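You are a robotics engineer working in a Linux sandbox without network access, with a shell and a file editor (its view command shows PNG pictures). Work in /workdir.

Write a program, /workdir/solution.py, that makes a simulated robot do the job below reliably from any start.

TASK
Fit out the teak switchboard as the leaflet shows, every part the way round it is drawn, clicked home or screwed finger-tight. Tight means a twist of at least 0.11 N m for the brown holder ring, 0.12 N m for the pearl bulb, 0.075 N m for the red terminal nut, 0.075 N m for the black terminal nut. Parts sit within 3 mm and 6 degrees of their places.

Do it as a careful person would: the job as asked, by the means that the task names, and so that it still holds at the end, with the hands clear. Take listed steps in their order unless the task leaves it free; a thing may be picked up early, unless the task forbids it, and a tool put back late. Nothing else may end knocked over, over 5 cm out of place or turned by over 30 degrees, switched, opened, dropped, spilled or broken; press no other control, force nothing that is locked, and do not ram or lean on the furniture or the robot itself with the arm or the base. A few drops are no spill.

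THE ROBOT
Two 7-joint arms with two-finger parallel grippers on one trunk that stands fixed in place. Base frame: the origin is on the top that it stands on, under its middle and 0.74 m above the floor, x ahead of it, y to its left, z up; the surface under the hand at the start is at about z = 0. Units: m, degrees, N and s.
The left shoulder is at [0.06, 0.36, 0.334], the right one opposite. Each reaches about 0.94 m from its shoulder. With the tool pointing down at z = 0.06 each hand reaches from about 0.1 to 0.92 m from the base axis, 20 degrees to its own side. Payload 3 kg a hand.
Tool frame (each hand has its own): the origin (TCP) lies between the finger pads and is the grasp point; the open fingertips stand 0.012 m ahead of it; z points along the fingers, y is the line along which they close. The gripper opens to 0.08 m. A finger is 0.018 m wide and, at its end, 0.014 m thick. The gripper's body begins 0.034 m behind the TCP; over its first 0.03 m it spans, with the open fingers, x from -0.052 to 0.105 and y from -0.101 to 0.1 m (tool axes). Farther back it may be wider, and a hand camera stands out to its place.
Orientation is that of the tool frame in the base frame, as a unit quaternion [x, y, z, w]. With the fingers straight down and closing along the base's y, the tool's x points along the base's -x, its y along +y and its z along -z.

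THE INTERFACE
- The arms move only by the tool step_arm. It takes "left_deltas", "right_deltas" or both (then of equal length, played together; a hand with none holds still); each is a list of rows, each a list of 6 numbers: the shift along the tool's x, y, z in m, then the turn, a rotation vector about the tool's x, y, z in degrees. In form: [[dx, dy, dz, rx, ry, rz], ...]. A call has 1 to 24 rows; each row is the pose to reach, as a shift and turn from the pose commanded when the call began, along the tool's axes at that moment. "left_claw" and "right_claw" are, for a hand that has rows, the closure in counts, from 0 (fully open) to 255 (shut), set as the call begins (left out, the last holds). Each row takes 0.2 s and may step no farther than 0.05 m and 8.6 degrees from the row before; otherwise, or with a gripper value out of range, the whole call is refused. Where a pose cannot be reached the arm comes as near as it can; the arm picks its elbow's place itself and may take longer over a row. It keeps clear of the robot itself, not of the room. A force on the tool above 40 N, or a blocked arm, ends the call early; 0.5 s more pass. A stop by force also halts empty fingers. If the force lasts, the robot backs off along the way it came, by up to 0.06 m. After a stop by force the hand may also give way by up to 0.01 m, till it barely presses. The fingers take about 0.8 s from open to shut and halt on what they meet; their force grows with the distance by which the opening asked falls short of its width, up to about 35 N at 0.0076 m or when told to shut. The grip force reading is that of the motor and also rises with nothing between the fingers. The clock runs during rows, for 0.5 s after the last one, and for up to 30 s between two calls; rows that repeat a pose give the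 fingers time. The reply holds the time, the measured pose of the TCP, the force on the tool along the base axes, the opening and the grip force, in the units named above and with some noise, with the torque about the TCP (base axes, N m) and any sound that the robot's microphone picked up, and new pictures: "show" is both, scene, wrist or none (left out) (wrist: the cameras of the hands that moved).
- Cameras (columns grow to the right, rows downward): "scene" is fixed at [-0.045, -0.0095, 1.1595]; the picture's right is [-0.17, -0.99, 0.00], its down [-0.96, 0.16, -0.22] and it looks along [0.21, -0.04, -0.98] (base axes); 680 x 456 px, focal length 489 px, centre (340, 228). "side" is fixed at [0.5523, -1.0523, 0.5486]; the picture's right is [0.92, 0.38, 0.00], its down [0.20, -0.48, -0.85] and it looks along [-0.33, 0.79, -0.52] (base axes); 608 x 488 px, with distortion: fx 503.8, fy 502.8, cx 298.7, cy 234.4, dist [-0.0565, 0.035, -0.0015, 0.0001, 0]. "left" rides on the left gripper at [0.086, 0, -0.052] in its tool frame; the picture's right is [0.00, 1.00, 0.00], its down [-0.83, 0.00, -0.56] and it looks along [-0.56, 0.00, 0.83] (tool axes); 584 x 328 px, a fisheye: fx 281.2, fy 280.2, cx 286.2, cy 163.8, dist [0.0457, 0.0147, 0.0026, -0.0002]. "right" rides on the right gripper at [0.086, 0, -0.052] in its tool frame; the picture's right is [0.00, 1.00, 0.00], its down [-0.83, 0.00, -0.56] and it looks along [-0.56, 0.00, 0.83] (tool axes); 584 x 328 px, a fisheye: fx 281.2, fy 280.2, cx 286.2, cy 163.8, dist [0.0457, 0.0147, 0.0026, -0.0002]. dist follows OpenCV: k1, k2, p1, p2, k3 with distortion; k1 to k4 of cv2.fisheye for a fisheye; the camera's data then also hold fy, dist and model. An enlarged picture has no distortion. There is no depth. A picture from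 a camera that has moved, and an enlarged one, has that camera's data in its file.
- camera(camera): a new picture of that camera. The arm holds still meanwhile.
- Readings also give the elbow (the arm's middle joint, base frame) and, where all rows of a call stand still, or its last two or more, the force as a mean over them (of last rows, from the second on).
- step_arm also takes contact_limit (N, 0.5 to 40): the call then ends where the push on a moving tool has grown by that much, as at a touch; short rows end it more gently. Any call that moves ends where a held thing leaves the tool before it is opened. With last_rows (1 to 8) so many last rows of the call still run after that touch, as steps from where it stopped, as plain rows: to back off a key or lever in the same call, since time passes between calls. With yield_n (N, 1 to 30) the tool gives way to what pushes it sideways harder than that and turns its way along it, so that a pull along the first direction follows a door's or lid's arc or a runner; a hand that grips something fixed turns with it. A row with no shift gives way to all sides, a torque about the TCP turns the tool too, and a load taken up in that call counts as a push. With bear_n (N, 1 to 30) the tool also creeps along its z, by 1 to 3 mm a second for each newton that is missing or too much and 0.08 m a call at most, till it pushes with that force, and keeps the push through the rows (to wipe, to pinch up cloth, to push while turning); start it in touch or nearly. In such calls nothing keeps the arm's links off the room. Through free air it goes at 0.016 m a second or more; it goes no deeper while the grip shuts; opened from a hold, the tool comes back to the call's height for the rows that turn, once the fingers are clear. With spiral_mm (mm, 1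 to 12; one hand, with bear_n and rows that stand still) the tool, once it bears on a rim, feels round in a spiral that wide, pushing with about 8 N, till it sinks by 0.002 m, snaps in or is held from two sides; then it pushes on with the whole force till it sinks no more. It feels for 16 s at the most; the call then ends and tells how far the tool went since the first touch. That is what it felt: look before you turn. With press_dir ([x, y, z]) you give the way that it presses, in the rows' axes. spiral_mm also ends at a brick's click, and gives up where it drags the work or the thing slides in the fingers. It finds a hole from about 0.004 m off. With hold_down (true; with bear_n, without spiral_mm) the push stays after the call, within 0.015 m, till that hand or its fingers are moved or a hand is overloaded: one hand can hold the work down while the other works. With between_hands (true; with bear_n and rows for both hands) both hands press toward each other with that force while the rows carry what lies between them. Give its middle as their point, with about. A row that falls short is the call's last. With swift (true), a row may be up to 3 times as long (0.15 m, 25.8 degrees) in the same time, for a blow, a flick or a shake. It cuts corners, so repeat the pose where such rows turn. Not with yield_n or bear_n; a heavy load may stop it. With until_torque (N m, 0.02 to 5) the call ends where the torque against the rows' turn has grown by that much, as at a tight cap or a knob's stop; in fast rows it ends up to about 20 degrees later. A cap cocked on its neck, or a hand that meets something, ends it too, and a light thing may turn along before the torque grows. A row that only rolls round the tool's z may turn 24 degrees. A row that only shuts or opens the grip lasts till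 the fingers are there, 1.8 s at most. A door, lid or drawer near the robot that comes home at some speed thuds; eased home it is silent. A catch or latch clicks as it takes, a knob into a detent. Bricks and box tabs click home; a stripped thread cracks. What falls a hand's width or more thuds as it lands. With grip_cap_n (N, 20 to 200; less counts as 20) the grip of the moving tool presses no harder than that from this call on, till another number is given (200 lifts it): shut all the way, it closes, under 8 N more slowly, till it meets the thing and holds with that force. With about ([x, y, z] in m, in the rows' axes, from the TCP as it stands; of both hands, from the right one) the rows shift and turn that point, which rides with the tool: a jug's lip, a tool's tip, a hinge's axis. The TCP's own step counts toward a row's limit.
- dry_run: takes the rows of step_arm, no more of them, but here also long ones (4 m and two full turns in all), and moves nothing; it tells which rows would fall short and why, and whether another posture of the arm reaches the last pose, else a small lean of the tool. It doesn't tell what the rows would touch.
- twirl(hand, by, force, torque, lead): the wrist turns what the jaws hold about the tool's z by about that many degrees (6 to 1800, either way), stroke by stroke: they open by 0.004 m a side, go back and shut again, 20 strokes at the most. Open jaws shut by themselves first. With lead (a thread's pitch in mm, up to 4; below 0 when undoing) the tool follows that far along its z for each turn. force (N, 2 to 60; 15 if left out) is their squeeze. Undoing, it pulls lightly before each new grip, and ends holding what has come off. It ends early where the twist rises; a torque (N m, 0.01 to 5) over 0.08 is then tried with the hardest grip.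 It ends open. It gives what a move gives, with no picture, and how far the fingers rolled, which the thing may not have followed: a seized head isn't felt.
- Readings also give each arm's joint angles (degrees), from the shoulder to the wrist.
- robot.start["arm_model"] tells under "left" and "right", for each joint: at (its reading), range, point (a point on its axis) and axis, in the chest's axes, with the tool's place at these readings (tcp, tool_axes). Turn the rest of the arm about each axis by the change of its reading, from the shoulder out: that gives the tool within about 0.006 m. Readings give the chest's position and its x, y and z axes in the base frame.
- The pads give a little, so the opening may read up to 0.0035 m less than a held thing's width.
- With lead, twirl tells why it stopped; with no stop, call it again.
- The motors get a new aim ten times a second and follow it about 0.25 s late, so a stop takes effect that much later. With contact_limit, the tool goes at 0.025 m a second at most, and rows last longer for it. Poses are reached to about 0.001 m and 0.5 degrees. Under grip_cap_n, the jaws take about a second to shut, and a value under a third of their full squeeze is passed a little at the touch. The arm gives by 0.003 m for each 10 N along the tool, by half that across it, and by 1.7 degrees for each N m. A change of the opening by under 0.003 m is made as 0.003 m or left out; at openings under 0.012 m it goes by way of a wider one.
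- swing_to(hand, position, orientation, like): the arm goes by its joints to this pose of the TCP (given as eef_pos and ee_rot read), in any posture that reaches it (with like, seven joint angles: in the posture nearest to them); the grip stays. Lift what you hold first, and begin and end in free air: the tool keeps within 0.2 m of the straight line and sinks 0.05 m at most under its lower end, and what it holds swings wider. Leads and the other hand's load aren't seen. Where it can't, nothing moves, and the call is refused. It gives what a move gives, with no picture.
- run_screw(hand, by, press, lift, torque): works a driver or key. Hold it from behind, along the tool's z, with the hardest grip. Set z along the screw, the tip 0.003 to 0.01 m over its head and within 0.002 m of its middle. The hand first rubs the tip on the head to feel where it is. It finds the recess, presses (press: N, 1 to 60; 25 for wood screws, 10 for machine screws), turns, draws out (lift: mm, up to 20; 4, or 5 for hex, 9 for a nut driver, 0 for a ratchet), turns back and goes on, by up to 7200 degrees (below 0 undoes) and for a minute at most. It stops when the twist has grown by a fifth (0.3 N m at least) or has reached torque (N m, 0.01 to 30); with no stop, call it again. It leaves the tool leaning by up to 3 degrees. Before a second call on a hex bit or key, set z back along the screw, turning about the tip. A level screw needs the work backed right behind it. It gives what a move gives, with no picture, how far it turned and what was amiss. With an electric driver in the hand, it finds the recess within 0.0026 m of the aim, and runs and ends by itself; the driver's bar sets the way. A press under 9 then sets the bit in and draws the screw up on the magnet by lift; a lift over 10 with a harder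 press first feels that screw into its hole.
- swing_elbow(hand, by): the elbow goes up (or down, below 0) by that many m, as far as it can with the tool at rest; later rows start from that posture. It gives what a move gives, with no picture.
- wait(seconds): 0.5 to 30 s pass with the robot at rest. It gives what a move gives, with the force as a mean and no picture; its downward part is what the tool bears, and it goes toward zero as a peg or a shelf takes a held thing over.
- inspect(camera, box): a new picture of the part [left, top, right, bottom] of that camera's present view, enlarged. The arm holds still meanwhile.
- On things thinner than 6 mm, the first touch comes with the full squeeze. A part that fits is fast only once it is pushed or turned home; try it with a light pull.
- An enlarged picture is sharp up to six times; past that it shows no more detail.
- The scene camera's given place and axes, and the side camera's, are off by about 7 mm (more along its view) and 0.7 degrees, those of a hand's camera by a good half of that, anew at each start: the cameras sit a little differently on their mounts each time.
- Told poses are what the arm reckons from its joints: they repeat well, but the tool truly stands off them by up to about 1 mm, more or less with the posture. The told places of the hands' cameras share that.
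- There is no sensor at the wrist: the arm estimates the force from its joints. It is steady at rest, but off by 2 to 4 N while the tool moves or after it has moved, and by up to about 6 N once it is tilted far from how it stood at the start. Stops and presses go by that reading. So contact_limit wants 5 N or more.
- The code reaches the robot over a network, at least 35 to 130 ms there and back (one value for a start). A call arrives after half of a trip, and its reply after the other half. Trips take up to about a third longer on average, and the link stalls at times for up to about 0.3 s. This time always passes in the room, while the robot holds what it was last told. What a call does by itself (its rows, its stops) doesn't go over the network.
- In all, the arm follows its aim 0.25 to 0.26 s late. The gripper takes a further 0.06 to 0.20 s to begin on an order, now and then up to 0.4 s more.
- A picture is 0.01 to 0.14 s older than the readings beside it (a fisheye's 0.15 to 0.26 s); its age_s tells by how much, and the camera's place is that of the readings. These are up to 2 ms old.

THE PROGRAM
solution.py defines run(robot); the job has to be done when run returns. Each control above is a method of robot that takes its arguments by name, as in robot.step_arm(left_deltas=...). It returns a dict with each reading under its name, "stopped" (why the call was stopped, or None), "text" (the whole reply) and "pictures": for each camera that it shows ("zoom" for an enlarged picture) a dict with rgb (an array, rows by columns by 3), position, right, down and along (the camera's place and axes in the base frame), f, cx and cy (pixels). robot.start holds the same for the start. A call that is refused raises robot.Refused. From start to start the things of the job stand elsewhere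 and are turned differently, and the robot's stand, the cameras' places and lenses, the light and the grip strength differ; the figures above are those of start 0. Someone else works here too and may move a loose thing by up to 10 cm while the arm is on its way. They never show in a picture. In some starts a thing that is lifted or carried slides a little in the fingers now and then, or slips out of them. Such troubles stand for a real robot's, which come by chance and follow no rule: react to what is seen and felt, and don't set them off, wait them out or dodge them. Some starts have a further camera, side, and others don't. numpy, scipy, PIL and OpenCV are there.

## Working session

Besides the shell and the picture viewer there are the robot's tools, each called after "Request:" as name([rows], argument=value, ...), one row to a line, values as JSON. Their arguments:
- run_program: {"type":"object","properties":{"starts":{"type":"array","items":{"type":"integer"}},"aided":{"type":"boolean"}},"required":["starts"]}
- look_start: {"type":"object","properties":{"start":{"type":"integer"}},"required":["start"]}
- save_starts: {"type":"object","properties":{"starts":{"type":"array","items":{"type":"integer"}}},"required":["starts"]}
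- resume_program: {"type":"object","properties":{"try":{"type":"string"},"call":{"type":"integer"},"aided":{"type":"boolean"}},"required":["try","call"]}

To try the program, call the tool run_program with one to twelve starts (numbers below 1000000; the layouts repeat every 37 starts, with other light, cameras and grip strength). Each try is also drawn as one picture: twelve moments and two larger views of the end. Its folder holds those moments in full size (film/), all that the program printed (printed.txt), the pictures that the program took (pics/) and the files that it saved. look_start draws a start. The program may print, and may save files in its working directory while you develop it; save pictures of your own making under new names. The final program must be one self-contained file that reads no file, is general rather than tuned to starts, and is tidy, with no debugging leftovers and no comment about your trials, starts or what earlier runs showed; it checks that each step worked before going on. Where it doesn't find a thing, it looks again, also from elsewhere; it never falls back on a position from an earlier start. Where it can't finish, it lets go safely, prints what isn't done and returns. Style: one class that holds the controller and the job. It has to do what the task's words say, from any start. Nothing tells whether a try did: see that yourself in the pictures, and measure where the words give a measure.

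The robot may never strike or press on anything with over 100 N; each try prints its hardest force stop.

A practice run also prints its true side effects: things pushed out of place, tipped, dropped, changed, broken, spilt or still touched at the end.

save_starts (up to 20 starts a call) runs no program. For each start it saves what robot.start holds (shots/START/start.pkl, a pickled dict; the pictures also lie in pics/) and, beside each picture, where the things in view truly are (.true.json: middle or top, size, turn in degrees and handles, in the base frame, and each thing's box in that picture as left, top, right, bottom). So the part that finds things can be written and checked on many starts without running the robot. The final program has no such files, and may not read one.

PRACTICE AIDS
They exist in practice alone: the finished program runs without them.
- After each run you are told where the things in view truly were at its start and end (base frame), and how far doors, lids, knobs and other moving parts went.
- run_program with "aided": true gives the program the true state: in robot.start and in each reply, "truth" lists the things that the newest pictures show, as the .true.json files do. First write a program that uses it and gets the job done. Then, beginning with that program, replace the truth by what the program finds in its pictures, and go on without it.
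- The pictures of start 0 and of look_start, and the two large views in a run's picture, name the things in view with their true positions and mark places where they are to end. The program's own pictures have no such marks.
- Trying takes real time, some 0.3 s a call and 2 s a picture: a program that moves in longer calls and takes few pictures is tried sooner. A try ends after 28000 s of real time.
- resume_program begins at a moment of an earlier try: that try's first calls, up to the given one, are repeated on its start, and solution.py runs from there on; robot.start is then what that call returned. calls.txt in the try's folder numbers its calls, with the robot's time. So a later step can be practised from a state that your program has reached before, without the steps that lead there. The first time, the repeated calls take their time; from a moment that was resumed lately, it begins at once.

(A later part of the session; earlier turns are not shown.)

```bash
cd /workdir; cat src/a_geometry.py src/b_shapes.py
```

```text
"""Fit out the test switchboard with two arms.

Lengths are metres and angles degrees, except in the shape tables, which are in millimetres.
Poses are 4 x 4 matrices. The board's frame has its origin in the middle of its face plate,
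x along the row of switches, y toward the leaflet and z up. A part's frame has its origin under
its foot and the board's axes when it sits the way round that the leaflet draws it.
"""
import itertools
from types import SimpleNamespace as Record

import cv2
import numpy as np
from scipy.optimize import linear_sum_assignment
from scipy.spatial import ConvexHull
from scipy.spatial.transform import Rotation

MM = 0.001
HANDS = ("left", "right")


# ---------------------------------------------------------------- poses

def shift(x=0.0, y=0.0, z=0.0):
    pose = np.eye(4)
    pose[:3, 3] = x, y, z
    return pose


def turn(x=0.0, y=0.0, z=0.0):
    """The turn about a rotation vector given in degrees."""
    pose = np.eye(4)
    pose[:3, :3] = cv2.Rodrigues(np.radians([float(x), float(y), float(z)]))[0]
    return pose


def inverse(pose):
    back = np.eye(4)
    back[:3, :3] = pose[:3, :3].T
    back[:3, 3] = -pose[:3, 3] @ pose[:3, :3]
    return back


def carry(pose, points):
    return np.asarray(points) @ pose[:3, :3].T + pose[:3, 3]


def carry_each(poses, points):
    return points @ poses[:, :3, :3].transpose(0, 2, 1) + poses[:, None, :3, 3]


def apart(pose, other):
    """The distance and the angle between two poses."""
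    difference = pose - other
    chord = np.linalg.norm(difference[..., :3, :3], axis=(-1, -2)) / np.sqrt(8)
    return np.linalg.norm(difference[..., :3, 3], axis=-1), 2 * np.degrees(np.arcsin(np.minimum(chord, 1)))


def close(pose, other, distance, angle):
    gap, swing = apart(pose, other)
    return gap < distance and swing < angle


def rotation_vector(pose):
    return Rotation.from_matrix(pose[:3, :3]).as_rotvec(degrees=True)


def heading(pose):
    return np.degrees(np.arctan2(pose[1, 0], pose[0, 0]))


def lean(pose):
    """The angle between a frame's z axis and the vertical."""
    return np.degrees(np.arccos(np.clip(pose[2, 2], -1, 1)))


def wrap(angle, period=360.0):
    return (angle + period / 2) % period - period / 2


def unit(vectors):
    vectors = np.asarray(vectors, float)
    return vectors / (np.linalg.norm(vectors, axis=-1, keepdims=True) + 1e-12)


def about(point, motion):
    """A motion whose turn is centred on the given point."""
    return shift(*point) @ motion @ shift(*-np.asarray(point))


# ---------------------------------------------------------------- shapes

def section(z, width, length=None, radius=None, at=(0, 0)):
    """Corners of a level outline: a circle, or a rectangle with rounded corners."""
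    if length is None:
        length, radius = width, width / 2
    radius = radius or 0.0
    steps = 1 if radius == 0 else 3 if radius < 2.2 else 5 if radius < 6 else 9
    corners = []
    for quarter, (sx, sy) in enumerate(((1, 1), (-1, 1), (-1, -1), (1, -1))):
        for angle in np.radians(90 * quarter + np.linspace(0, 90, steps)):
            corners.append((at[0] + sx * (width / 2 - radius) + radius * np.cos(angle),
                            at[1] + sy * (length / 2 - radius) + radius * np.sin(angle), z))
    corners = np.array(corners) * MM
    return corners[np.linalg.norm(corners - np.roll(corners, 1, 0), axis=1) > 1e-7]


def solid(colour, *sections):
    """The convex body spanned by some outlines."""
    corners = np.vstack(sections)
    planes = np.unique(ConvexHull(corners).equations.round(6), axis=0)
    middle = (corners.min(0) + corners.max(0)) / 2
    return Record(colour=colour, corners=corners, planes=planes, middle=middle,
                  radius=np.linalg.norm(corners - middle, axis=1).max())


def prism(colour, bottom, top, width, length=None, radius=None, at=(0, 0)):
    return solid(colour, section(bottom, width, length, radius, at), section(top, width, length, radius, at))


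def pillow(colour, bottom, top, width, length, radius):
    """A box with all its edges rounded."""
    sections = []
    for angle in np.radians((0, 45, 90)):
        inset, rise = radius * (1 - np.cos(angle)), radius * (1 - np.sin(angle))
        for z in (bottom + rise, top - rise):
            sections.append(section(z, width - 2 * inset, length - 2 * inset, round(radius - inset, 6)))
    return solid(colour, *sections)


def lathe(colour, *profile, at=(0, 0)):
    """A round body from pairs of height and diameter."""
    return solid(colour, *(section(z, diameter, at=at) for z, diameter in profile))


def mark(colour, corners):
    """An outline that shows on an upper face; its colour, if any, fills it."""
    return Record(colour=colour, corners=corners)


def shape(solids, marks=(), **facts):
    corners = np.vstack([body.corners for body in solids])
    middle = (corners.min(0) + corners.max(0)) / 2
    return Record(solids=list(solids), marks=list(marks), corners=corners, middle=middle,
                  radius=np.linalg.norm(corners - middle, axis=1).max(), **facts)


def pierce(starts, rays, body, grow=0.0):
    """The shares of their length at which rays enter and leave a convex body; a miss leaves first."""
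    outside = starts @ body.planes[:, :3].T + body.planes[:, 3] - grow
    slope = rays @ body.planes[:, :3].T
    slope[np.abs(slope) < 1e-12] = 1e-12
    crossing = -outside / slope
    return np.where(slope < 0, crossing, 0).max(-1, initial=0), np.where(slope > 0, crossing, 1).min(-1, initial=1)


def skin(solids, spacing):
    """Points spread over the surfaces of some bodies."""
    points = []
    for body in solids:
        low, high = body.corners.min(0), body.corners.max(0)
        grid = np.array(list(itertools.product(*map(np.linspace, low, high, 2 + ((high - low) // spacing).astype(int)))))
        rays = grid[((grid == low) | (grid == high)).any(1)] - body.middle
        points.append(body.middle + rays * pierce(body.middle, rays, body)[1][:, None])
    return np.vstack(points)
# ---------------------------------------------------------------- the things of the job

UPRIGHT = np.eye(4)


def pinch(height, width, across=None):
    """A way to hold a part: the pads' height on it, its width there and the closing line's heading.

    A round part has no heading: it can be held any way round.
    """
    return Record(height=height * MM, width=width * MM, across=across)


def grounded(form, pose, level=0.0):
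    """The pose raised or lowered till the shape touches a level."""
    return shift(z=level - carry(pose, form.corners)[:, 2].min()) @ pose


def part(colour, solids, marks=(), *, lies=90, holds=(), spare_holds=(), period, alike=None, ink=(), ink_sign=1):
    """A loose part, known by its colour; on its side it leans by `lies`.

    holds suit fitting it and spare_holds only moving it. It looks the same after a turn by
    `period` (0: any turn), its outline after a turn by `alike`; the ink spots, lighter
    (ink_sign 1) or darker (-1) than their face, tell those turns apart.
    """
    spots = skin([body for body in solids if body.colour == colour], 5 * MM)
    for patch in marks:
        if patch.colour == "open":
            spots = spots[np.linalg.norm(spots[:, :2], axis=1) > patch.corners[:, 0].max()]
    form = shape(solids, marks, colour=colour, spots=spots[::1 + len(spots) // 120],
                 holds=list(holds), spare_holds=list(spare_holds), period=period,
                 alike=period if alike is None else alike, ink=np.array(ink) * MM, ink_sign=ink_sign)
    sides = [turn(x=lies) @ turn(z=angle) for angle in range(0, form.alike or 90, 90)]
    form.attitudes = [grounded(form, pose) for pose in (UPRIGHT, *sides, turn(x=180))]
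    return form


def switch_module(colour):
    rocker = [solid(colour, MM * np.array([(x, end * y, z) for x in (-8.6, 8.6)
                                           for y, z in ((0, 32), (17, 32), (0, 33.1), (17, 35.2))]))
              for end in (1, -1)]
    return part(colour, [prism("slate", 0, 24, 20.6, 40.6), pillow(colour, 24, 33, 24.6, 44.6, 1.3), *rocker],
                lies=85, holds=[pinch(35, 44.6, 90)], period=180,
                spare_holds=[pinch(28.5, 44.6, 90), pinch(28.5, 24.6, 0), pinch(10, 40.6, 90), pinch(10, 20.6, 0)])


def square_module(solids, marks, ink):
    return part("white", [prism("slate", 0, 24, 40.6, 40.6), *solids], marks, lies=85,
                holds=[pinch(35, 44.6, 90), pinch(35, 44.6, 0)], period=360, alike=90, ink=ink, ink_sign=-1,
                spare_holds=[pinch(z, width, across) for z, width in ((28.5, 44.6), (10, 40.6)) for across in (0, 90)])


def pilot_light(colour):
    return part(colour, [prism("black", 0, 23, 15.6), prism("grey", 23, 26, 20.8),
                         lathe(colour, (26, 18), (34.3, 18), (37.4, 12.2))],
                lies=84, holds=[pinch(33.4, 20.8)], spare_holds=[pinch(27, 20.8), pinch(10, 15.6)], period=0)


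def terminal_nut(colour):
    return part(colour, [lathe(colour, (0, 16), (12.8, 16), (15, 9))],
                holds=[pinch(12, 16)], spare_holds=[pinch(10, 16), pinch(5, 16)], period=0)


def capacitor(colour, diameter):
    return part(colour, [lathe(colour, (0, diameter), (49, diameter), (50, diameter - 2))],
                [mark("olive", section(50.2, diameter - 4))],
                holds=[pinch(38, diameter)], spare_holds=[pinch(30, diameter), pinch(14, diameter)],
                period=180, alike=0, ink=[(x, y, 50.4) for x in np.linspace(-1.8, 1.8, 7) for y in (-4, 4)])


def blot(x, y, z, half):
    return [(x + dx, y + dy, z) for dx in np.linspace(-half, half, 7) for dy in np.linspace(-half, half, 7)]


PINS = (((0, 11), 7, 1), ((9.5, -11), 5, 6), ((-9.5, -11), 5, 6))        # place, diameter, height of the tip

SHAPES = {
    "red switch": switch_module("red"),
    "white switch": switch_module("white"),
    "green switch": switch_module("green"),
    "regulator": square_module(
        [pillow("white", 24, 33, 44.6, 44.6, 1.3), prism("grey", 33, 42.6, 6)], [],
        [spot for angle in np.radians(np.linspace(-45, 225, 6))
         for spot in blot(16 * np.cos(angle), 16 * np.sin(angle), 33, 2.2)]),
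    "outlet": square_module(
        [prism("white", 24, 33, 44.6, 44.6)],
        [mark(None, section(33, 44.6, 44.6))] + [mark("black", section(33, size + 0.9, at=at)) for at, size, _ in PINS],
        [spot for at, _, _ in PINS for spot in blot(*at, 33, 1.8)]),
    "fuse carrier": part(
        "white", [prism("grey", 0, 16, 14.8, 44.8), pillow("white", 16, 20, 23, 54, 1), pillow("white", 20, 36, 13, 40, 2.4)],
        holds=[pinch(32, 13, 0), pinch(32, 40, 90)], spare_holds=[pinch(18, 54, 90), pinch(18, 23, 0)],
        period=180),
    "orange pilot light": pilot_light("orange"),
    "blue pilot light": pilot_light("blue"),
    "red nut": terminal_nut("red"),
    "black nut": terminal_nut("black"),
    "grey capacitor": capacitor("grey", 27),
    "blue capacitor": capacitor("blue", 30),
    "knob": part(
        "black", [lathe("black", (0, 24), (14.8, 24), (16.2, 21.6))],
        holds=[pinch(12.5, 24)], spare_holds=[pinch(11, 24), pinch(5, 24)],
        period=360, alike=0, ink=[(x, y, 16.4) for x in (-0.4, 0, 0.4) for y in np.linspace(3, 9.5, 8)]),
    "tester": part(
        "yellow", [pillow("yellow", 20.4, 44.4, 40, 40, 4.2)]
        + [lathe("brass", (tip, size - 2), (tip + 1, size), (20.4, size), at=at) for at, size, tip in PINS],
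        holds=[pinch(34, 40, 0), pinch(34, 40, 90)], spare_holds=[pinch(32.4, 40, 0), pinch(32.4, 40, 90)],
        period=360),
    "holder ring": part(
        "brown", [lathe("brown", (0, 49), (15, 49), (16, 47))], [mark("open", section(16, 38.5))],
        holds=[pinch(12, 49)], spare_holds=[pinch(10, 49), pinch(6, 49)], period=0),
    "bulb": part(
        "white", [lathe("grey", (0, 11), (6.3, 26), (24.4, 26)), lathe("white", (24.4, 26), (34, 28.4)),
                  lathe("white", *[(50.8 + 22.5 * np.sin(a), 45 * np.cos(a)) for a in np.radians(np.arange(-48, 90, 12))])],
        lies=78, holds=[pinch(50.8, 45)], period=0),
    "square rest": part("wood", [prism("wood", 0, 24, 46, 46)],
                        [mark(None, section(24, 46, 46)), mark("open", section(24, 32, 32))], period=90),
    "round rest": part("wood", [prism("wood", 0, 24, 48)],
                       [mark(None, section(24, 48)), mark("open", section(24, 28))], period=0),
}


def seat(kind, x, y, z, mouth, **thread):
    """Where a part belongs on the board: its foot's place, and the height at which the foot enters.

    A thread has a pitch (mm), a length over which the part is turned, and a finger-tight torque (N m).
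    """
    return Record(kind=kind, pose=shift(x * MM, y * MM, z * MM), depth=(mouth - z) * MM,
                  thread=Record(**thread) if thread else None)


# In the order of the leaflet's steps.
SEATS = (
    seat("red switch", -75, -40, -24, 0),
    seat("white switch", -37, -40, -24, 0),
    seat("green switch", 1, -40, -24, 0),

    seat("regulator", 52, -40, -24, 0),
    seat("outlet", 118, -40, -24, 0),

    seat("fuse carrier", -128, 36, 0, 16),
    seat("fuse carrier", -84, 36, 0, 16),
    seat("orange pilot light", -141, -40, -23, 0),
    seat("blue pilot light", -108, -40, -23, 0),

    seat("red nut", 52, 56, 6.3, 16, pitch=0.8, length=5 * MM, torque=0.12),
    seat("black nut", 52, 18, 6.3, 16, pitch=0.8, length=5 * MM, torque=0.12),
    seat("grey capacitor", 97, 36, 0, 14),
    seat("blue capacitor", 137, 36, 0, 14),

    seat("tester", 118, -40, -11.4, 8),
    seat("knob", 52, -40, 10, 19),

    seat("holder ring", -12, 36, 9.2, 34, pitch=2.0, length=6 * MM, torque=0.2),
    seat("bulb", -12, 36, 9.5, 34, pitch=3.6, length=9.5 * MM, torque=0.2),
)

BOARD_HEIGHT = 41.8 * MM
OPENINGS = ([section(0, 16.2, at=(x, -40)) for x in (-141, -108)]
            + [section(0, 21.6, 41.6, at=(x, -40)) for x in (-75, -37, 1)]
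            + [section(0, 41.6, 41.6, at=(x, -40)) for x in (52, 118)])
BOARD = shape(
    [prism(None, -42, 0, 320, 160), prism(None, -42, -36, 354, 22),
     prism("white", 0, 6, 60, at=(-12, 36)), prism("brass", 6, 34, 37, at=(-12, 36)),
     prism("grey", 0, 14, 33.8, at=(97, 36)), prism("grey", 0, 14, 36.8, at=(137, 36))]
    + [prism("white", 0, 15.7, 26.5, 56.6, at=(x, 36)) for x in (-128, -84)]
    + [prism("grey", 0, 6, 18, at=(52, y)) for y in (18, 56)] + [prism("brass", 6, 15, 5, at=(52, y)) for y in (18, 56)],
    [mark(None, corners) for corners in (
        section(0, 320, 160), *OPENINGS, *(section(0.2, 18, 5, at=(x, -12.5)) for x in (-141, -108, -75, 1)),
        *(section(15.7, *size, at=(x, 36)) for x in (-128, -84) for size in ((16.1, 45.9), (26.5, 56.6))),
        section(32.7, 27.7, at=(-12, 36)), section(14, 29.5, at=(97, 36)), section(14, 32.5, at=(137, 36)),
        section(14, 33.8, at=(97, 36)), section(14, 36.8, at=(137, 36)))])

# The leaflet's frame has its origin in the middle of its lower edge; y points away from the reader.
LEAFLET_SHEET = MM * np.array([(210, 128.5, 232), (-210, 128.5, 232), (-210, 0, 4), (210, 0, 4)])
LEAFLET = shape([solid(None, LEAFLET_SHEET - (0, 0, MM), section(0, 420, 260, at=(0, 130)))], [mark(None, LEAFLET_SHEET)])
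BEHIND_LEAFLET = prism(None, 0, 1500, 3000, 500, at=(0, 490))

# The robot: what stands on the table in the base frame, and a hand in its tool frame.
TRUNK = [prism(None, 0, 40, 90), prism(None, 0, 115, 120, 50, at=(-25, 0)), prism(None, 0, 1500, 300, 40, at=(-145, 0))]
ARM_FOOT = [prism(None, 0, 140, 160), prism(None, 0, 140, 150, 190, at=(-85, 0)), prism(None, 0, 420, 140)]
PALM = [solid(None, section(-34, 38, 202, 8), section(-95, 63, 206, 12), section(-126, 63, 206, 12)),
        prism(None, -92, -45, 26, 38, at=(-40, 0)),
        solid(None, MM * np.array([(x, y, z) for y in (-16, 16) for x, z in ((76, -59), (96, -45), (106, -61), (86, -75))])),
        solid(None, MM * np.array([(x, y, z) for y in (-6, 6) for x, z in ((30, -98), (30, -84), (86, -72), (86, -58))])),
        prism(None, -290, -100, 100)]
PAD_AHEAD = 3 * MM                      # the middle of the pads lies this far ahead of the tool's origin


def fingers(opening):
    """Both fingers at an opening given in metres."""
    return [solid(None, *(section(z, width, outer - inner, at=(0, side * (opening / MM + inner + outer) / 2))
                          for z, width, inner, outer in piece))
            for side in (1, -1)
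            for piece in (((12, 18, 0, 12), (-6, 18, 0, 18)), ((-6, 18, 5, 18), (-24, 21, 10, 26), (-38, 21, 8, 27)))]
```

```bash
cd /workdir; cat src/c_edges.py src/d_board.py
```

```text
# ---------------------------------------------------------------- fitting shapes to edges

COARSE = 4                              # pixels to a cell of a depth picture
FAR = 2.0                               # the depth of what is not there


def picture_pose(picture):
    """The pose of a camera as the robot tells it."""
    u, _, vt = np.linalg.svd(np.column_stack([picture["right"], picture["down"], picture["along"]]))
    pose = shift(*picture["position"])
    pose[:3, :3] = u @ vt
    return pose


def make_view(picture):
    """A picture without distortion, ready for measuring in."""
    rgb = cv2.GaussianBlur(np.asarray(picture["rgb"], np.uint8), (0, 0), 0.8)
    told = picture_pose(picture)
    return Record(rgb=rgb, f=picture["f"], centre=np.array([picture["cx"], picture["cy"]]) - 0.5,
                  size=np.array(rgb.shape[1::-1]), told=told, pose=told, depth=None)


def project(view, points):
    """Pixels of points that are given in the camera's frame."""
    return points[..., :2] / np.maximum(points[..., 2:], 1e-3) * view.f + view.centre


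def rays_of(view, pixels):
    """The rays through some pixels, in the camera's frame and of unit depth."""
    return np.concatenate([(pixels - view.centre) / view.f, np.ones_like(pixels[..., :1])], -1)


def sample(image, pixels):
    pixels = np.asarray(pixels, np.float32)
    return cv2.remap(image, pixels[..., 0], pixels[..., 1], cv2.INTER_LINEAR, borderMode=cv2.BORDER_REPLICATE) / 1.0


def depth_of(view, scenery):
    """A coarse picture of the depth at which the nearest of some placed bodies lies."""
    depth = np.full(view.size[::-1] // COARSE + 1, FAR, np.float32)
    rays = FAR * rays_of(view, COARSE * (np.indices(depth.shape)[::-1].transpose(1, 2, 0) + 0.5))
    for solids, pose in scenery:
        seen = inverse(view.pose) @ pose
        for body in solids:
            cells = np.clip(project(view, carry(seen, body.corners)) / COARSE, 0, depth.shape[::-1]).astype(int)
            window = np.s_[cells[:, 1].min():cells[:, 1].max() + 1, cells[:, 0].min():cells[:, 0].max() + 1]
            enter, leave = pierce(inverse(seen)[:3, 3], rays[window] @ seen[:3, :3], body)
            depth[window] = np.minimum(depth[window], FAR * np.where(enter < leave, enter, 1))
    return cv2.erode(depth, np.ones((3, 3)))


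def in_sight(view, ahead):
    """Which points of the camera's frame lie in the picture and before the known scenery."""
    pixels = project(view, ahead)
    shown = (pixels > 3).all(1) & (pixels < view.size - 4).all(1) & (ahead[:, 2] > 0.02)
    if view.depth is not None:
        columns, rows = (pixels[shown] / COARSE).astype(int).T
        shown[shown] = ahead[shown, 2] < 1.02 * view.depth[rows, columns]
    return shown


def hidden(points, eye, body):
    """Which points a convex body hides from the eye, all in the body's frame."""
    rays = eye - points
    along = np.clip(((body.middle - points) * rays).sum(1) / (rays * rays).sum(1), 0, 1)
    near = np.linalg.norm(points + along[:, None] * rays - body.middle, axis=1) < body.radius
    if near.any():
        enter, leave = pierce(points[near], rays[near], body, -0.15 * MM)
        near[near] = enter < leave
    return near


def visible(view, form, seen, points):
    """Which points on a shape show when its pose in the camera's frame is `seen`."""
    keep, eye = in_sight(view, carry(seen, points)), inverse(seen)[:3, 3]
    for body in form.solids:
        keep[keep] = ~hidden(points[keep], eye, body)
    return keep


def beads(corners, spacing):
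    """Evenly spaced points on a closed polygon, and its direction at each."""
    sides = np.roll(corners, -1, 0) - corners
    lengths = np.linalg.norm(sides, axis=1)
    ends = np.cumsum(lengths)
    count = max(8, int(ends[-1] / spacing))
    way = (np.arange(count) + 0.5) * ends[-1] / count
    side = np.searchsorted(ends, way)
    direction = unit(sides[side])
    return corners[side] + direction * (way - ends[side] + lengths[side])[:, None], direction


def outline(view, form, seen, spacing):
    """Visible edge points of a shape whose pose in the camera's frame is `seen`.

    Returns the points in the shape's frame, their pixels and the edges' normals in the picture.
    """
    eye = inverse(seen)[:3, 3]
    loops = [spot.corners for spot in form.marks if unit(eye - spot.corners[0])[2] > 0.15]
    for body in form.solids:
        if body.colour:
            pixels = project(view, carry(seen, body.corners)).astype(np.float32)
            loops.append(body.corners[cv2.convexHull(pixels, returnPoints=False)[:, 0]])
    points, directions = map(np.vstack, zip(*(beads(loop, spacing) for loop in loops)))
    pixels, keep = project(view, carry(seen, points)), visible(view, form, seen, points)
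    along = unit(project(view, carry(seen, points + 1e-4 * directions)) - pixels)
    return points[keep], pixels[keep], np.column_stack([along[keep, 1], -along[keep, 0]])


def find_edges(view, pixels, normals, reach):
    """The offset along each normal of the likeliest edge within reach, and its contrast."""
    steps = np.arange(-np.ceil(reach) - 2, np.ceil(reach) + 3)
    line = pixels[:, None] + steps[None, :, None] * normals[:, None]
    beside = normals[:, None, ::-1] * (1, -1)
    profile = sum(sample(view.rgb, line + side * beside) for side in (-2, 0, 2)) / 3
    slope = np.linalg.norm(profile[:, 2:] - profile[:, :-2], axis=2)
    contrast = slope / (profile[:, 1:-1].mean(2) + 40)
    peak = (slope[:, 1:-1] >= slope[:, :-2]) & (slope[:, 1:-1] > slope[:, 2:])
    merit = peak * np.sqrt(np.minimum(contrast[:, 1:-1], 0.6)) * np.exp(-0.5 * (steps[2:-2] / reach) ** 2)
    best = merit.argmax(1) + 1
    rows = np.arange(len(best))
    before, top, after = (slope[rows, best + k] for k in (-1, 0, 1))
    fraction = np.clip(0.5 * (before - after) / np.minimum(before - 2 * top + after, -1e-6), -0.5, 0.5)
    return steps[best + 1] + fraction, contrast[rows, best] * (merit.max(1) > 0)


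def fit_edges(views, form, place, spreads, reaches, spacing=1.2 * MM, start=None):
    """Adjust the numbers of `place` until the shape's edges lie on those of the pictures.

    place(numbers, view) is the shape's pose in that camera's frame; spreads say how far each
    number may plausibly be from zero. Returns the numbers and the share of edge points that fit.
    """
    spreads = np.asarray(spreads, float)
    numbers = np.zeros(len(spreads)) if start is None else np.array(start, float)
    support = 0.0
    for reach in reaches:
        matches = []
        for view in views:
            seen = place(numbers, view)
            points, pixels, normals = outline(view, form, seen, spacing)
            if len(points):
                span = max(2.0, reach * view.f / np.median(carry(seen, points)[:, 2]))
                offsets, contrast = find_edges(view, pixels, normals, span)
                matches.append(Record(view=view, points=points, normals=normals, contrast=contrast,
                                      goals=pixels + offsets[:, None] * normals, span=np.full(len(points), span)))
        if sum(len(match.points) for match in matches) < 12:
            return numbers, 0.0

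        def misfit(trial):
            return np.concatenate([
                ((project(m.view, carry(place(trial, m.view), m.points)) - m.goals) * m.normals).sum(1)
                for m in matches])

        contrast = np.concatenate([match.contrast for match in matches])
        span = np.concatenate([match.span for match in matches])
        errors = misfit(numbers)
        slopes = np.column_stack([(misfit(numbers + 1e-3 * step) - errors) / 1e-3 for step in np.diag(spreads)])
        change = np.zeros(len(spreads))
        for scale in (0.6, 0.4, 0.3, 0.25):
            weights = np.clip(contrast / 0.15, 0, 1) ** 2 / (1 + ((errors + slopes @ change) / (scale * span)) ** 2) ** 2
            weighted = slopes.T * (weights / (scale * span) ** 2)
            change = -np.linalg.solve(weighted @ slopes + np.eye(len(spreads)), weighted @ errors + numbers / spreads)
        numbers = numbers + change * spreads
        support = np.mean((np.abs(errors + slopes @ change) < 0.5 * span) * np.clip((contrast - 0.03) / 0.05, 0, 1))
    return numbers, support
# ---------------------------------------------------------------- finding the board and the leaflet

def glimpse(view, points):
    """The pixels of points of the base frame, and which of them the view shows."""
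    ahead = carry(inverse(view.pose), points)
    pixels = project(view, ahead)
    return pixels, (pixels > 0).all(-1) & (pixels < view.size - 1).all(-1) & (ahead[..., 2] > 0.02)


def mosaic(views, images, points):
    """The mean of what one image per view holds at a grid of points."""
    total = count = 1e-6
    for view, image in zip(views, images):
        pixels, shown = glimpse(view, points)
        total, count = total + shown * sample(image, pixels), count + shown
    return (total / (count + 1e-3)).astype(np.float32)


def fit_pose(views, form, pose, spreads, reaches, spacing=1.2 * MM):
    """The pose near the given one that suits the pictures best, and the share of edges that fit.

    The spreads (mm and degrees) go by the shape's own axes; the reaches are in mm.
    """
    def moved(numbers):
        return pose @ about(form.middle, shift(*numbers[:3] * MM) @ turn(*numbers[3:]))

    numbers, support = fit_edges(views, form, lambda numbers, view: inverse(view.pose) @ moved(numbers),
                                 np.maximum(spreads, 1e-3), np.array(reaches) * MM, spacing)
    return moved(numbers), support


def find_board(views):
    """The pose of the board, by the cream colour and then the edges of its face plate."""
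    cell = 5 * MM
    grid = np.moveaxis(np.mgrid[0:0.8:cell, -0.7:0.7:cell, BOARD_HEIGHT:1][..., 0], 0, -1)
    colours = (cv2.split(np.float32(view.rgb)) for view in views)
    cream = mosaic(views, ((np.minimum(red, green) - blue) / (green + 60) for red, green, blue in colours), grid)
    cream = np.clip(cream - np.median(cream), 0, 0.12)
    guesses = []
    for angle in range(0, 180, 3):
        stencil = np.zeros((91, 91), np.float32)
        for size, weight in (((380, 220), -1), ((320, 160), 1)):
            corners = carry(turn(z=angle), section(0, *size))[:, 1::-1] / cell + 45
            cv2.fillConvexPoly(stencil, np.int32(corners * 16), weight, shift=4)
        _, merit, _, (column, row) = cv2.minMaxLoc(cv2.filter2D(cream, -1, stencil, borderType=cv2.BORDER_CONSTANT))
        guesses.append((merit, angle, *grid[row, column]))
    _, angle, *place = max(guesses)
    views = [view for view in views if glimpse(view, place)[1]]
    pose, support = max((fit_pose(views, BOARD, shift(*place) @ turn(z=angle + flip), (10, 10, 0, 0, 0, 3), (12, 9, 6, 5), 5 * MM)
                         for flip in (0, 180)), key=lambda fit: fit[1])
    return pose, support


def find_leaflet(views, board):
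    """The pose of the leaflet, a bright sheet that slopes up behind the board."""
    guesses = np.array([board @ shift(x, y, -BOARD_HEIGHT) @ turn(z=angle) for angle in range(-14, 15, 2)
                        for x in np.arange(-0.2, 0.2, 0.01) for y in np.arange(0.1, 0.25, 0.01)])
    rim, along = beads(LEAFLET_SHEET, 0.03)
    inward = np.cross(along, unit(np.cross(along[-1], along[0]))) * -8 * MM
    views = [Record(**{**vars(view), "rgb": cv2.morphologyEx(view.rgb, cv2.MORPH_CLOSE, np.ones((9, 9)))})
             for view in views if glimpse(view, guesses[:, :3, 3])[1].any()]
    contrast = np.zeros(len(guesses))
    for view in views:
        (inner, shown), (outer, _) = (glimpse(view, carry_each(guesses, rim + side * inward)) for side in (1, -1))
        bright = view.rgb[..., 1]
        contrast += (shown * np.clip(np.log((sample(bright, inner) + 10) / (sample(bright, outer) + 10)), -0.3, 0.3)).sum(1)
    return fit_pose(views, LEAFLET, guesses[contrast.argmax()], (10, 10, 0, 0, 0, 2), (10, 8, 6, 4, 3), 8 * MM)


def calibrate(views, board):
    """The board's pose and the error of a camera's mount, from that camera's views of the board."""
    def unpack(numbers):
        return board @ shift(*numbers[:2]) @ turn(z=numbers[2]), shift(*numbers[3:6]) @ turn(*numbers[6:])

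    def place(numbers, view):
        pose, error = unpack(numbers)
        return inverse(view.told @ error) @ pose

    spreads = np.array([0.01, 0.01, 2] + [0.005] * 3 + [0.5] * 3)
    fits = []
    for start in (0 * spreads, *np.random.default_rng(0).normal(0, 0.7 * spreads, (10, len(spreads)))):
        fits.append(fit_edges(views, BOARD, place, spreads, MM * np.array([12, 12, 9, 8, 6, 4, 3, 2, 1.2, 1]), 4 * MM, start))
        if fits[-1][1] > 0.75:
            break
    numbers, support = max(fits, key=lambda fit: fit[1])
    return *unpack(numbers), support
```

```bash
cd /workdir; cat src/d_parts.py src/e_arm.py src/f_room.py
```

```text
# ---------------------------------------------------------------- finding the parts

# Ranges of hue, saturation and brightness (the table's is 1), and how softly they end.
TINTS = {
    "red": ((-10, 8), (0.35, 1), (0.4, 9)),
    "orange": ((15, 27), (0.6, 1), (0.8, 9)),
    "yellow": ((38, 54), (0.5, 1), (0.5, 9)),
    "green": ((115, 160), (0.22, 1), (0.4, 9)),
    "blue": ((200, 235), (0.3, 1), (0.3, 9)),
    "brown": ((6, 22), (0.22, 0.65), (0, 1.1)),
    "wood": ((24, 36), (0.35, 0.8), (0.3, 9)),
    "white": ((-99, 399), (0, 0.16), (1.25, 9)),
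    "black": ((-99, 399), (0, 0.18), (0, 0.6)),
    "grey": ((-99, 399), (0, 0.4), (0, 9)),
}
TINT_SOFTNESS = (5, 0.1, 0.25)
BEARINGS = 8                            # edges are sorted into so many directions
LIKELY = 0.45                           # the least merit of a part that counts as found


def study(view, table, cast):
    """Add to a view its maps of edges by direction and, at half size, of tints.

    table tells which cells of the depth picture show the table; cast is the camera's grey.
    """
    rgb = view.rgb / np.float32(cast)
    cells = cv2.resize(rgb.mean(2), table.shape[::-1], interpolation=cv2.INTER_AREA)
    cells[~table] = np.median(cells[table] if table.any() else cells)
    light = cv2.resize(cv2.medianBlur(np.clip(cells, 8, 255).astype(np.uint8), 61), tuple(view.size // 2))
    hsv = cv2.cvtColor(cv2.resize(rgb, tuple(view.size // 2), interpolation=cv2.INTER_AREA) / light[..., None], cv2.COLOR_RGB2HSV)
    hsv[..., 0] = (hsv[..., 0] + 60) % 360 - 60
    view.tints = {}
    for colour, ranges in TINTS.items():
        low, high = np.float32(ranges).T
        inside = cv2.split(np.minimum(hsv - low, high - hsv) / np.float32(TINT_SOFTNESS))
        view.tints[colour] = np.uint8(255 * np.clip(1 + np.minimum.reduce(inside), 0, 1))
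    across, down = (cv2.Sobel(rgb, -1, *order, scale=0.25) / (rgb.mean(2, keepdims=True) + 40) for order in ((1, 0), (0, 1)))
    even, odd = (across ** 2 - down ** 2).sum(2), 2 * (across * down).sum(2)
    edges = []
    for angle in np.arange(BEARINGS) * 2 * np.pi / BEARINGS:
        sharp = np.sqrt(np.maximum(2 * (even * np.cos(angle) + odd * np.sin(angle)) - np.hypot(even, odd), 0))
        edges.append(cv2.GaussianBlur(np.uint8(255 * np.clip(sharp / 0.07 - 0.5, 0, 1)), (0, 0), 0.8))
    view.edges = np.dstack(edges)


def likeness(view, form, pose, shifts):
    """How well a view bears out a part at each shift from a pose, and what share of the part it shows."""
    seen = inverse(view.pose) @ pose
    share = in_sight(view, carry(seen, form.spots)).mean()
    spots = project(view, carry(seen, form.spots[visible(view, form, seen, form.spots)])) if share > 0.2 else []
    if len(spots) < 5:
        return np.zeros(len(shifts)), 0.0
    _, pixels, normals = outline(view, form, seen, 2.5 * MM)
    bearings = np.rint(np.arctan2(normals[:, 1], normals[:, 0]) / np.pi * BEARINGS).astype(int) % BEARINGS
    middle = carry(pose, form.middle)
    moves = glimpse(view, middle + shifts[:, None])[0] - glimpse(view, middle)[0]

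    def index(places, scale):
        return np.rint(places / scale).astype(int) @ (1, view.size[0] // scale)

    edges = view.edges.take(BEARINGS * (index(pixels, 1) + index(moves, 1)) + bearings, mode="clip")
    tints = view.tints[form.colour].take(index(spots - 0.5, 2) + index(moves, 2), mode="clip")
    return edges.sum(1) / (255 * len(pixels) + 1) * np.minimum(tints.mean(1) / 120, 1), share


def best_nearby(views, form, pose, reach, step=1 * MM):
    """The merit of a part within reach of a pose by all the views together, and the pose that has it."""
    count = int(reach / step + 0.5)
    shifts = step * np.mgrid[-count:count + 1, -count:count + 1, 0:1].reshape(3, -1).T
    total, weight = np.zeros(len(shifts)), 0.0
    for view in views:
        merits, share = likeness(view, form, pose, shifts)
        total, weight = total + share ** 2 * merits, weight + share ** 2
    return total.max() / max(weight, 0.5), shift(*shifts[total.argmax()]) @ pose


def ground_point(view, pixel, height):
    """Where the ray through a pixel comes down to a height."""
    ray = view.pose[:3, :3] @ rays_of(view, np.asarray(pixel, float))
    return view.pose[:3, 3] + ray * (height - view.pose[2, 3]) / min(ray[2], -0.05)


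def leads(view, form, unexplained):
    """Pixels at which a patch of a part's colour has edges about it."""
    scale = view.f / view.pose[2, 3] / 2
    busy = cv2.resize(view.edges.max(2), tuple(view.size // 2), interpolation=cv2.INTER_AREA) * unexplained / 255
    tinted = view.tints[form.colour] * unexplained / 255
    busy, tinted = (cv2.GaussianBlur(image, (0, 0), 0.35 * form.radius * scale) for image in (busy, tinted))
    strength = tinted * np.sqrt(busy)
    size = 2 * int(0.6 * form.radius * scale) + 1
    peaks = np.argwhere((strength == cv2.dilate(strength, np.ones((size, size)))) & (tinted > 0.06) & (busy > 0.08))
    return [2 * peak[::-1] + 0.5 for peak in sorted(peaks, key=lambda peak: -strength[tuple(peak)])[:8]]


def spins(form, pose):
    """The turn about the vertical after which a part shows the same outline again (0: any turn)."""
    return form.alike if abs(pose[2, 2]) > 0.999 else 360


def guess_poses(view, form, pixel, stances):
    """The likeliest poses of a part whose colour shows at a pixel, best first, with their merits."""
    guesses = []
    for stance in stances:
        for angle in range(0, spins(form, stance) or 1, 10 if form.radius > 0.025 else 20):
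            pose = turn(z=angle) @ stance
            middle = carry(pose, form.spots.mean(0))
            pose = shift(*ground_point(view, pixel, middle[2]) - middle) @ pose
            guesses.append(best_nearby([view], form, pose, 0.55 * form.radius, 1.6 * MM))
    return sorted(guesses, key=lambda guess: -guess[0])


def fit_resting(views, form, pose, reaches=(3, 2, 1.2), loose=0.0):
    """Like fit_pose, for a part that can only slide and spin; `loose` lets it rise and lean as well."""
    middle = carry(pose, form.middle)

    def moved(numbers):
        return shift(*numbers[:3] * MM) @ about(middle, turn(*numbers[3:])) @ pose

    spin = 8 if spins(form, pose) else 0
    numbers, support = fit_edges(views, form, lambda numbers, view: inverse(view.pose) @ moved(numbers),
                                 np.maximum((5, 5, loose / 2, loose, loose, spin), 1e-3), np.array(reaches) * MM, 1.5 * MM)
    return moved(numbers), support


def sighting(views, kind, pose, loose=0.0):
    """What the views make of a guess at a part."""
    form = SHAPES[kind]
    views = [view for view in views if glimpse(view, carry(pose, form.middle))[1]]
    merit, pose = best_nearby(views, form, pose, 6 * MM)
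    if merit > 0.25:
        fitted = fit_resting(views, form, pose, (6, 5, 4, 3, 2, 1.2) if loose else (2.5, 1.5), loose)[0]
        merit, pose = max((merit, pose), best_nearby(views, form, fitted, 1 * MM, 0.5 * MM), key=lambda fit: fit[0])
    return Record(kind=kind, pose=pose, merit=merit)


def sightings(views, kind, stances, loose):
    """All the places at which the views might show a kind of part."""
    form, found, tried = SHAPES[kind], [], []
    for view in views:
        for pixel in leads(view, form, view.unexplained):
            if sum(np.linalg.norm(ground_point(view, pixel, spot[2]) - spot) < 0.7 * form.radius for spot in tried) < 2:
                guesses = guess_poses(view, form, pixel, stances)[:1 + len(stances) // 2]
                tried += [carry(guesses[0][1], form.spots.mean(0))] * (2 if guesses[0][0] > LIKELY + 0.1 else 1)
                found += [sighting(views, kind, pose, loose) for merit, pose in guesses if merit > 0.3]
    return found


def middle_of(thing):
    return carry(thing.pose, SHAPES[thing.kind].middle)


def share_out(found, kinds):
    """One sighting, where there is a likely one, for each of the kinds, and no two at one place."""
    places = []
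    for one in sorted(found, key=lambda one: -one.merit):
        if one.merit > LIKELY:
            same = [place for place in places if np.linalg.norm((middle_of(place[0]) - middle_of(one))[:2])
                    < 0.75 * max(SHAPES[thing.kind].radius for thing in (place[0], one))]
            if not same:
                places.append([])
            (same[0] if same else places[-1]).append(one)
    table = [[next((one for one in place if one.kind == kind), None) for place in places] for kind in kinds]
    merits = np.array([[one.merit if one else 0 for one in row] for row in table]).reshape(len(kinds), len(places))
    return [table[row][column] for row, column in zip(*linear_sum_assignment(-merits ** 2)) if table[row][column]]


def read_ink(views, form, pose):
    """The pose of a part spun till its ink lies where the views show it, and how clearly that spin wins."""
    angles = np.arange(0, form.period, form.alike or 1)
    spots = carry_each(np.array([pose @ turn(z=angle) for angle in angles]), form.ink)
    scores = np.zeros(len(angles))
    for view in views:
        seen = inverse(view.pose) @ pose
        if unit(inverse(seen)[:3, 3] - form.ink[0])[2] > 0.25 and glimpse(view, spots)[1].all():
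            shades = sample(view.rgb[..., 1], glimpse(view, spots)[0]).mean(1)
            scores += form.ink_sign * np.log((shades + 10) / (np.median(shades) + 10)) / len(views)
    best = angles[scores.argmax()]
    offsets = wrap(angles - best, form.period)
    weights = np.maximum(scores - 0.5 * scores.max(), 0) * (np.abs(offsets) < 45) + 1e-9 * (offsets == 0)
    return pose @ turn(z=best + np.average(offsets, weights=weights)), scores.max() - scores[np.abs(offsets) > 45].max()


def fit_held(view, form, tool, held):
    """The pose of a held part in the tool's frame, allowing for its having slid between the pads."""
    def moved(numbers):
        return shift(*numbers[:3] * MM) @ turn(y=numbers[3]) @ held

    def place(numbers, view):
        return inverse(view.pose) @ tool @ moved(numbers)

    numbers, support = fit_edges([view], form, place, (1, 0.5, 0.3, 0.5), MM * np.array([2.5, 2, 1.2, 1]))
    if support < 0.8:
        slid = max((fit_edges([view], form, place, (3, 0.5, 3, 5), MM * np.array([4, 3, 2, 1.2, 1]), start=(0, 0, sunk, swung))
                    for sunk in (-3, 1, 5, 9) for swung in (-10, 0, 10)), key=lambda fit: fit[1])
        if slid[1] > support + 0.15:
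            numbers, support = slid
    return moved(numbers), support
# ---------------------------------------------------------------- the arms

DOWN = turn(y=180)                      # the tool pointing down, its camera toward the robot


def read_arm(model, chest):
    """An arm's joints in the base frame."""
    tool = shift(*(np.array(model["tcp"]) + chest))
    tool[:3, :3] = Rotation.from_matrix(np.transpose(model["tool_axes"])).as_matrix()
    points = np.array(model["point"]) + chest
    return Record(at=np.array(model["at"]), limits=np.array(model["range"]), points=points,
                  axes=unit(model["axis"]), tool=tool, shoulder=points[0], sense=np.sign(model["axis"][0][2]))


def forward(arm, joints):
    """Tool poses, joint points and joint axes for rows of joint angles."""
    angles = np.radians(np.atleast_2d(joints) - arm.at)
    chain = np.tile(np.eye(4), (len(angles), 1, 1))
    points, axes = [], []
    for point, axis, angle in zip(arm.points, arm.axes, angles.T):
        points.append(chain[:, :3, :3] @ point + chain[:, :3, 3])
        axes.append(chain[:, :3, :3] @ axis)
        cross = np.cross(np.eye(3), axis)
        link = np.tile(np.eye(4), (len(angles), 1, 1))
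        link[:, :3, :3] += np.sin(angle)[:, None, None] * cross + (1 - np.cos(angle))[:, None, None] * (cross @ cross)
        link[:, :3, 3] = point - link[:, :3, :3] @ point
        chain = chain @ link
    return chain @ arm.tool, np.stack(points, 1), np.stack(axes, 1)


def solve_arm(arm, tools, seed=None):
    """Joint angles with the elbow up for each tool pose, and whether they reach it."""
    tools = np.asarray(tools).reshape(-1, 4, 4)
    if seed is None:
        flange = tools[:, :3, 3] - 0.2 * tools[:, :3, 2] - arm.shoulder
        azimuth = np.degrees(np.arctan2(flange[:, 1], flange[:, 0]))
        roll = np.degrees(np.arctan2(-tools[:, 0, 1] - tools[:, 1, 0], tools[:, 1, 1] - tools[:, 0, 0]))
        joints = np.tile([0.0, 20.0, 0.0, 125.0, 0.0, 40.0, 0.0], (len(tools), 1))
        middle = arm.limits[6].mean()
        joints[:, 0] = arm.sense * azimuth
        joints[:, 6] = middle + wrap(arm.sense * (azimuth - roll) - middle)
    else:
        joints = np.tile(np.asarray(seed, float), (len(tools), 1))
    for step in range(16):
        reached, points, axes = forward(arm, joints)
        error = np.hstack([tools[:, :3, 3] - reached[:, :3, 3],
                           0.15 * np.cross(reached[:, :3, :3], tools[:, :3, :3], axis=1).sum(2)])
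        slopes = np.concatenate([np.cross(axes, reached[:, None, :3, 3] - points), 0.3 * axes], 2)
        upright = np.diag([0, 0, 0.004, 0, 0.001, 0, 0]) * (step < 11)
        pull = slopes @ error[:, :, None] - (np.radians(joints) @ upright)[:, :, None]
        change = np.degrees(np.linalg.solve(slopes @ slopes.transpose(0, 2, 1) + upright + 1e-4 * np.eye(7), pull))[..., 0]
        change *= 25 / np.maximum(25, np.abs(change).max(1, keepdims=True))
        joints = np.clip(joints + change, *arm.limits.T)
    return joints, np.linalg.norm(error, axis=1) < 1 * MM
# ---------------------------------------------------------------- room for the hands

CELL = 2 * MM
MAP_CORNER, MAP_CELLS = np.array([-0.4, -1.1]), np.array([800, 1100])
MARGINS = (1, 3, 6, 11)                 # in cells
BALL = unit([spot for spot in itertools.product((-1, 0, 1), (-1, 0, 1), (-1, 0)) if any(spot)])


def cell_of(points):
    return np.clip(((points[..., :2] - MAP_CORNER) / CELL).astype(int), 0, MAP_CELLS - 1)


def pile_up(relief, solids, pose):
    """Raise a map of heights to the tops of some bodies."""
    back = inverse(pose)
    for body in solids:
        corners = carry(pose, body.corners)
        (top, left), (bottom, right) = cell_of(corners.min(0)), cell_of(corners.max(0)) + 1
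        spots = MAP_CORNER + CELL * (np.mgrid[top:bottom, left:right].reshape(2, -1).T + 0.5)
        enter, leave = pierce(carry(back, np.column_stack([spots, np.full(len(spots), 2)])), -2 * back[:3, 2], body)
        window = relief[top:bottom, left:right]
        window[:] = np.maximum(window, np.where(enter < leave, 2 - 2 * enter, 0).reshape(window.shape))


def widen(relief):
    """The map with everything on it grown sideways by each of the margins."""
    layers = []
    for cells in range(1, MARGINS[-1] + 1):
        relief = cv2.dilate(relief, cv2.getStructuringElement(cv2.MORPH_CROSS if cells % 2 else cv2.MORPH_RECT, (3, 3)))
        if cells in MARGINS:
            layers.append(relief)
    return np.stack(layers, -1)


def headroom(layers, points):
    """For rows of points, how far the lowest lies above each layer of the map."""
    cells = cell_of(points)
    return (points[..., 2:].astype(np.float32) - layers[cells[..., 0], cells[..., 1]]).min(-2)


PALM_SKIN = np.vstack([skin(PALM[:-1], 12 * MM), skin(PALM[-1:], 25 * MM)])


def arm_skin(arm, joints, tools):
    """Points on the palm, the wrist and the forearm for rows of postures."""
    _, points, axes = forward(arm, joints)
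    elbow, wrist, side = points[:, 3], points[:, 5], 0.06 * axes[:, 5]
    centres = np.stack([wrist + side, wrist - side, wrist, 0.75 * wrist + 0.25 * elbow, (wrist + elbow) / 2], 1)
    balls = (centres[:, :, None] + 0.06 * BALL).reshape(len(tools), centres.shape[1] * len(BALL), 3)
    return np.concatenate([carry_each(tools, PALM_SKIN), balls], 1)


def slack(arm, joints):
    """How many degrees postures keep from where the arm would begin to swing its elbow aside."""
    reserve = np.array([(20, 20), (10, 10), (20, 20), (30, 3), (20, 20), (8, 20), (29, 29)])
    return np.minimum(joints - arm.limits[:, 0] - reserve[:, 0], arm.limits[:, 1] - reserve[:, 1] - joints).min(1)


def between(start, goal, shares):
    """Poses on the straight way from one pose to another."""
    swing = rotation_vector(inverse(start) @ goal)
    return np.array([shift(*share * (goal - start)[:3, 3]) @ start @ turn(*share * swing) for share in shares])


def paced(poses, stride):
    """As many of the closely spaced poses of a way as make rows of at most one stride."""
    distances, angles = apart(poses[:-1], poses[1:])
    way = np.r_[0, np.cumsum(np.maximum(distances / stride, angles / 7.5) + 1e-6)]
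    places = np.interp(np.linspace(0, way[-1], int(way[-1] + 0.98) + 1)[1:], way, np.arange(len(poses)) - 1e-9)
    return [between(poses[int(place)], poses[int(place) + 1], [place % 1])[0] for place in places]
```

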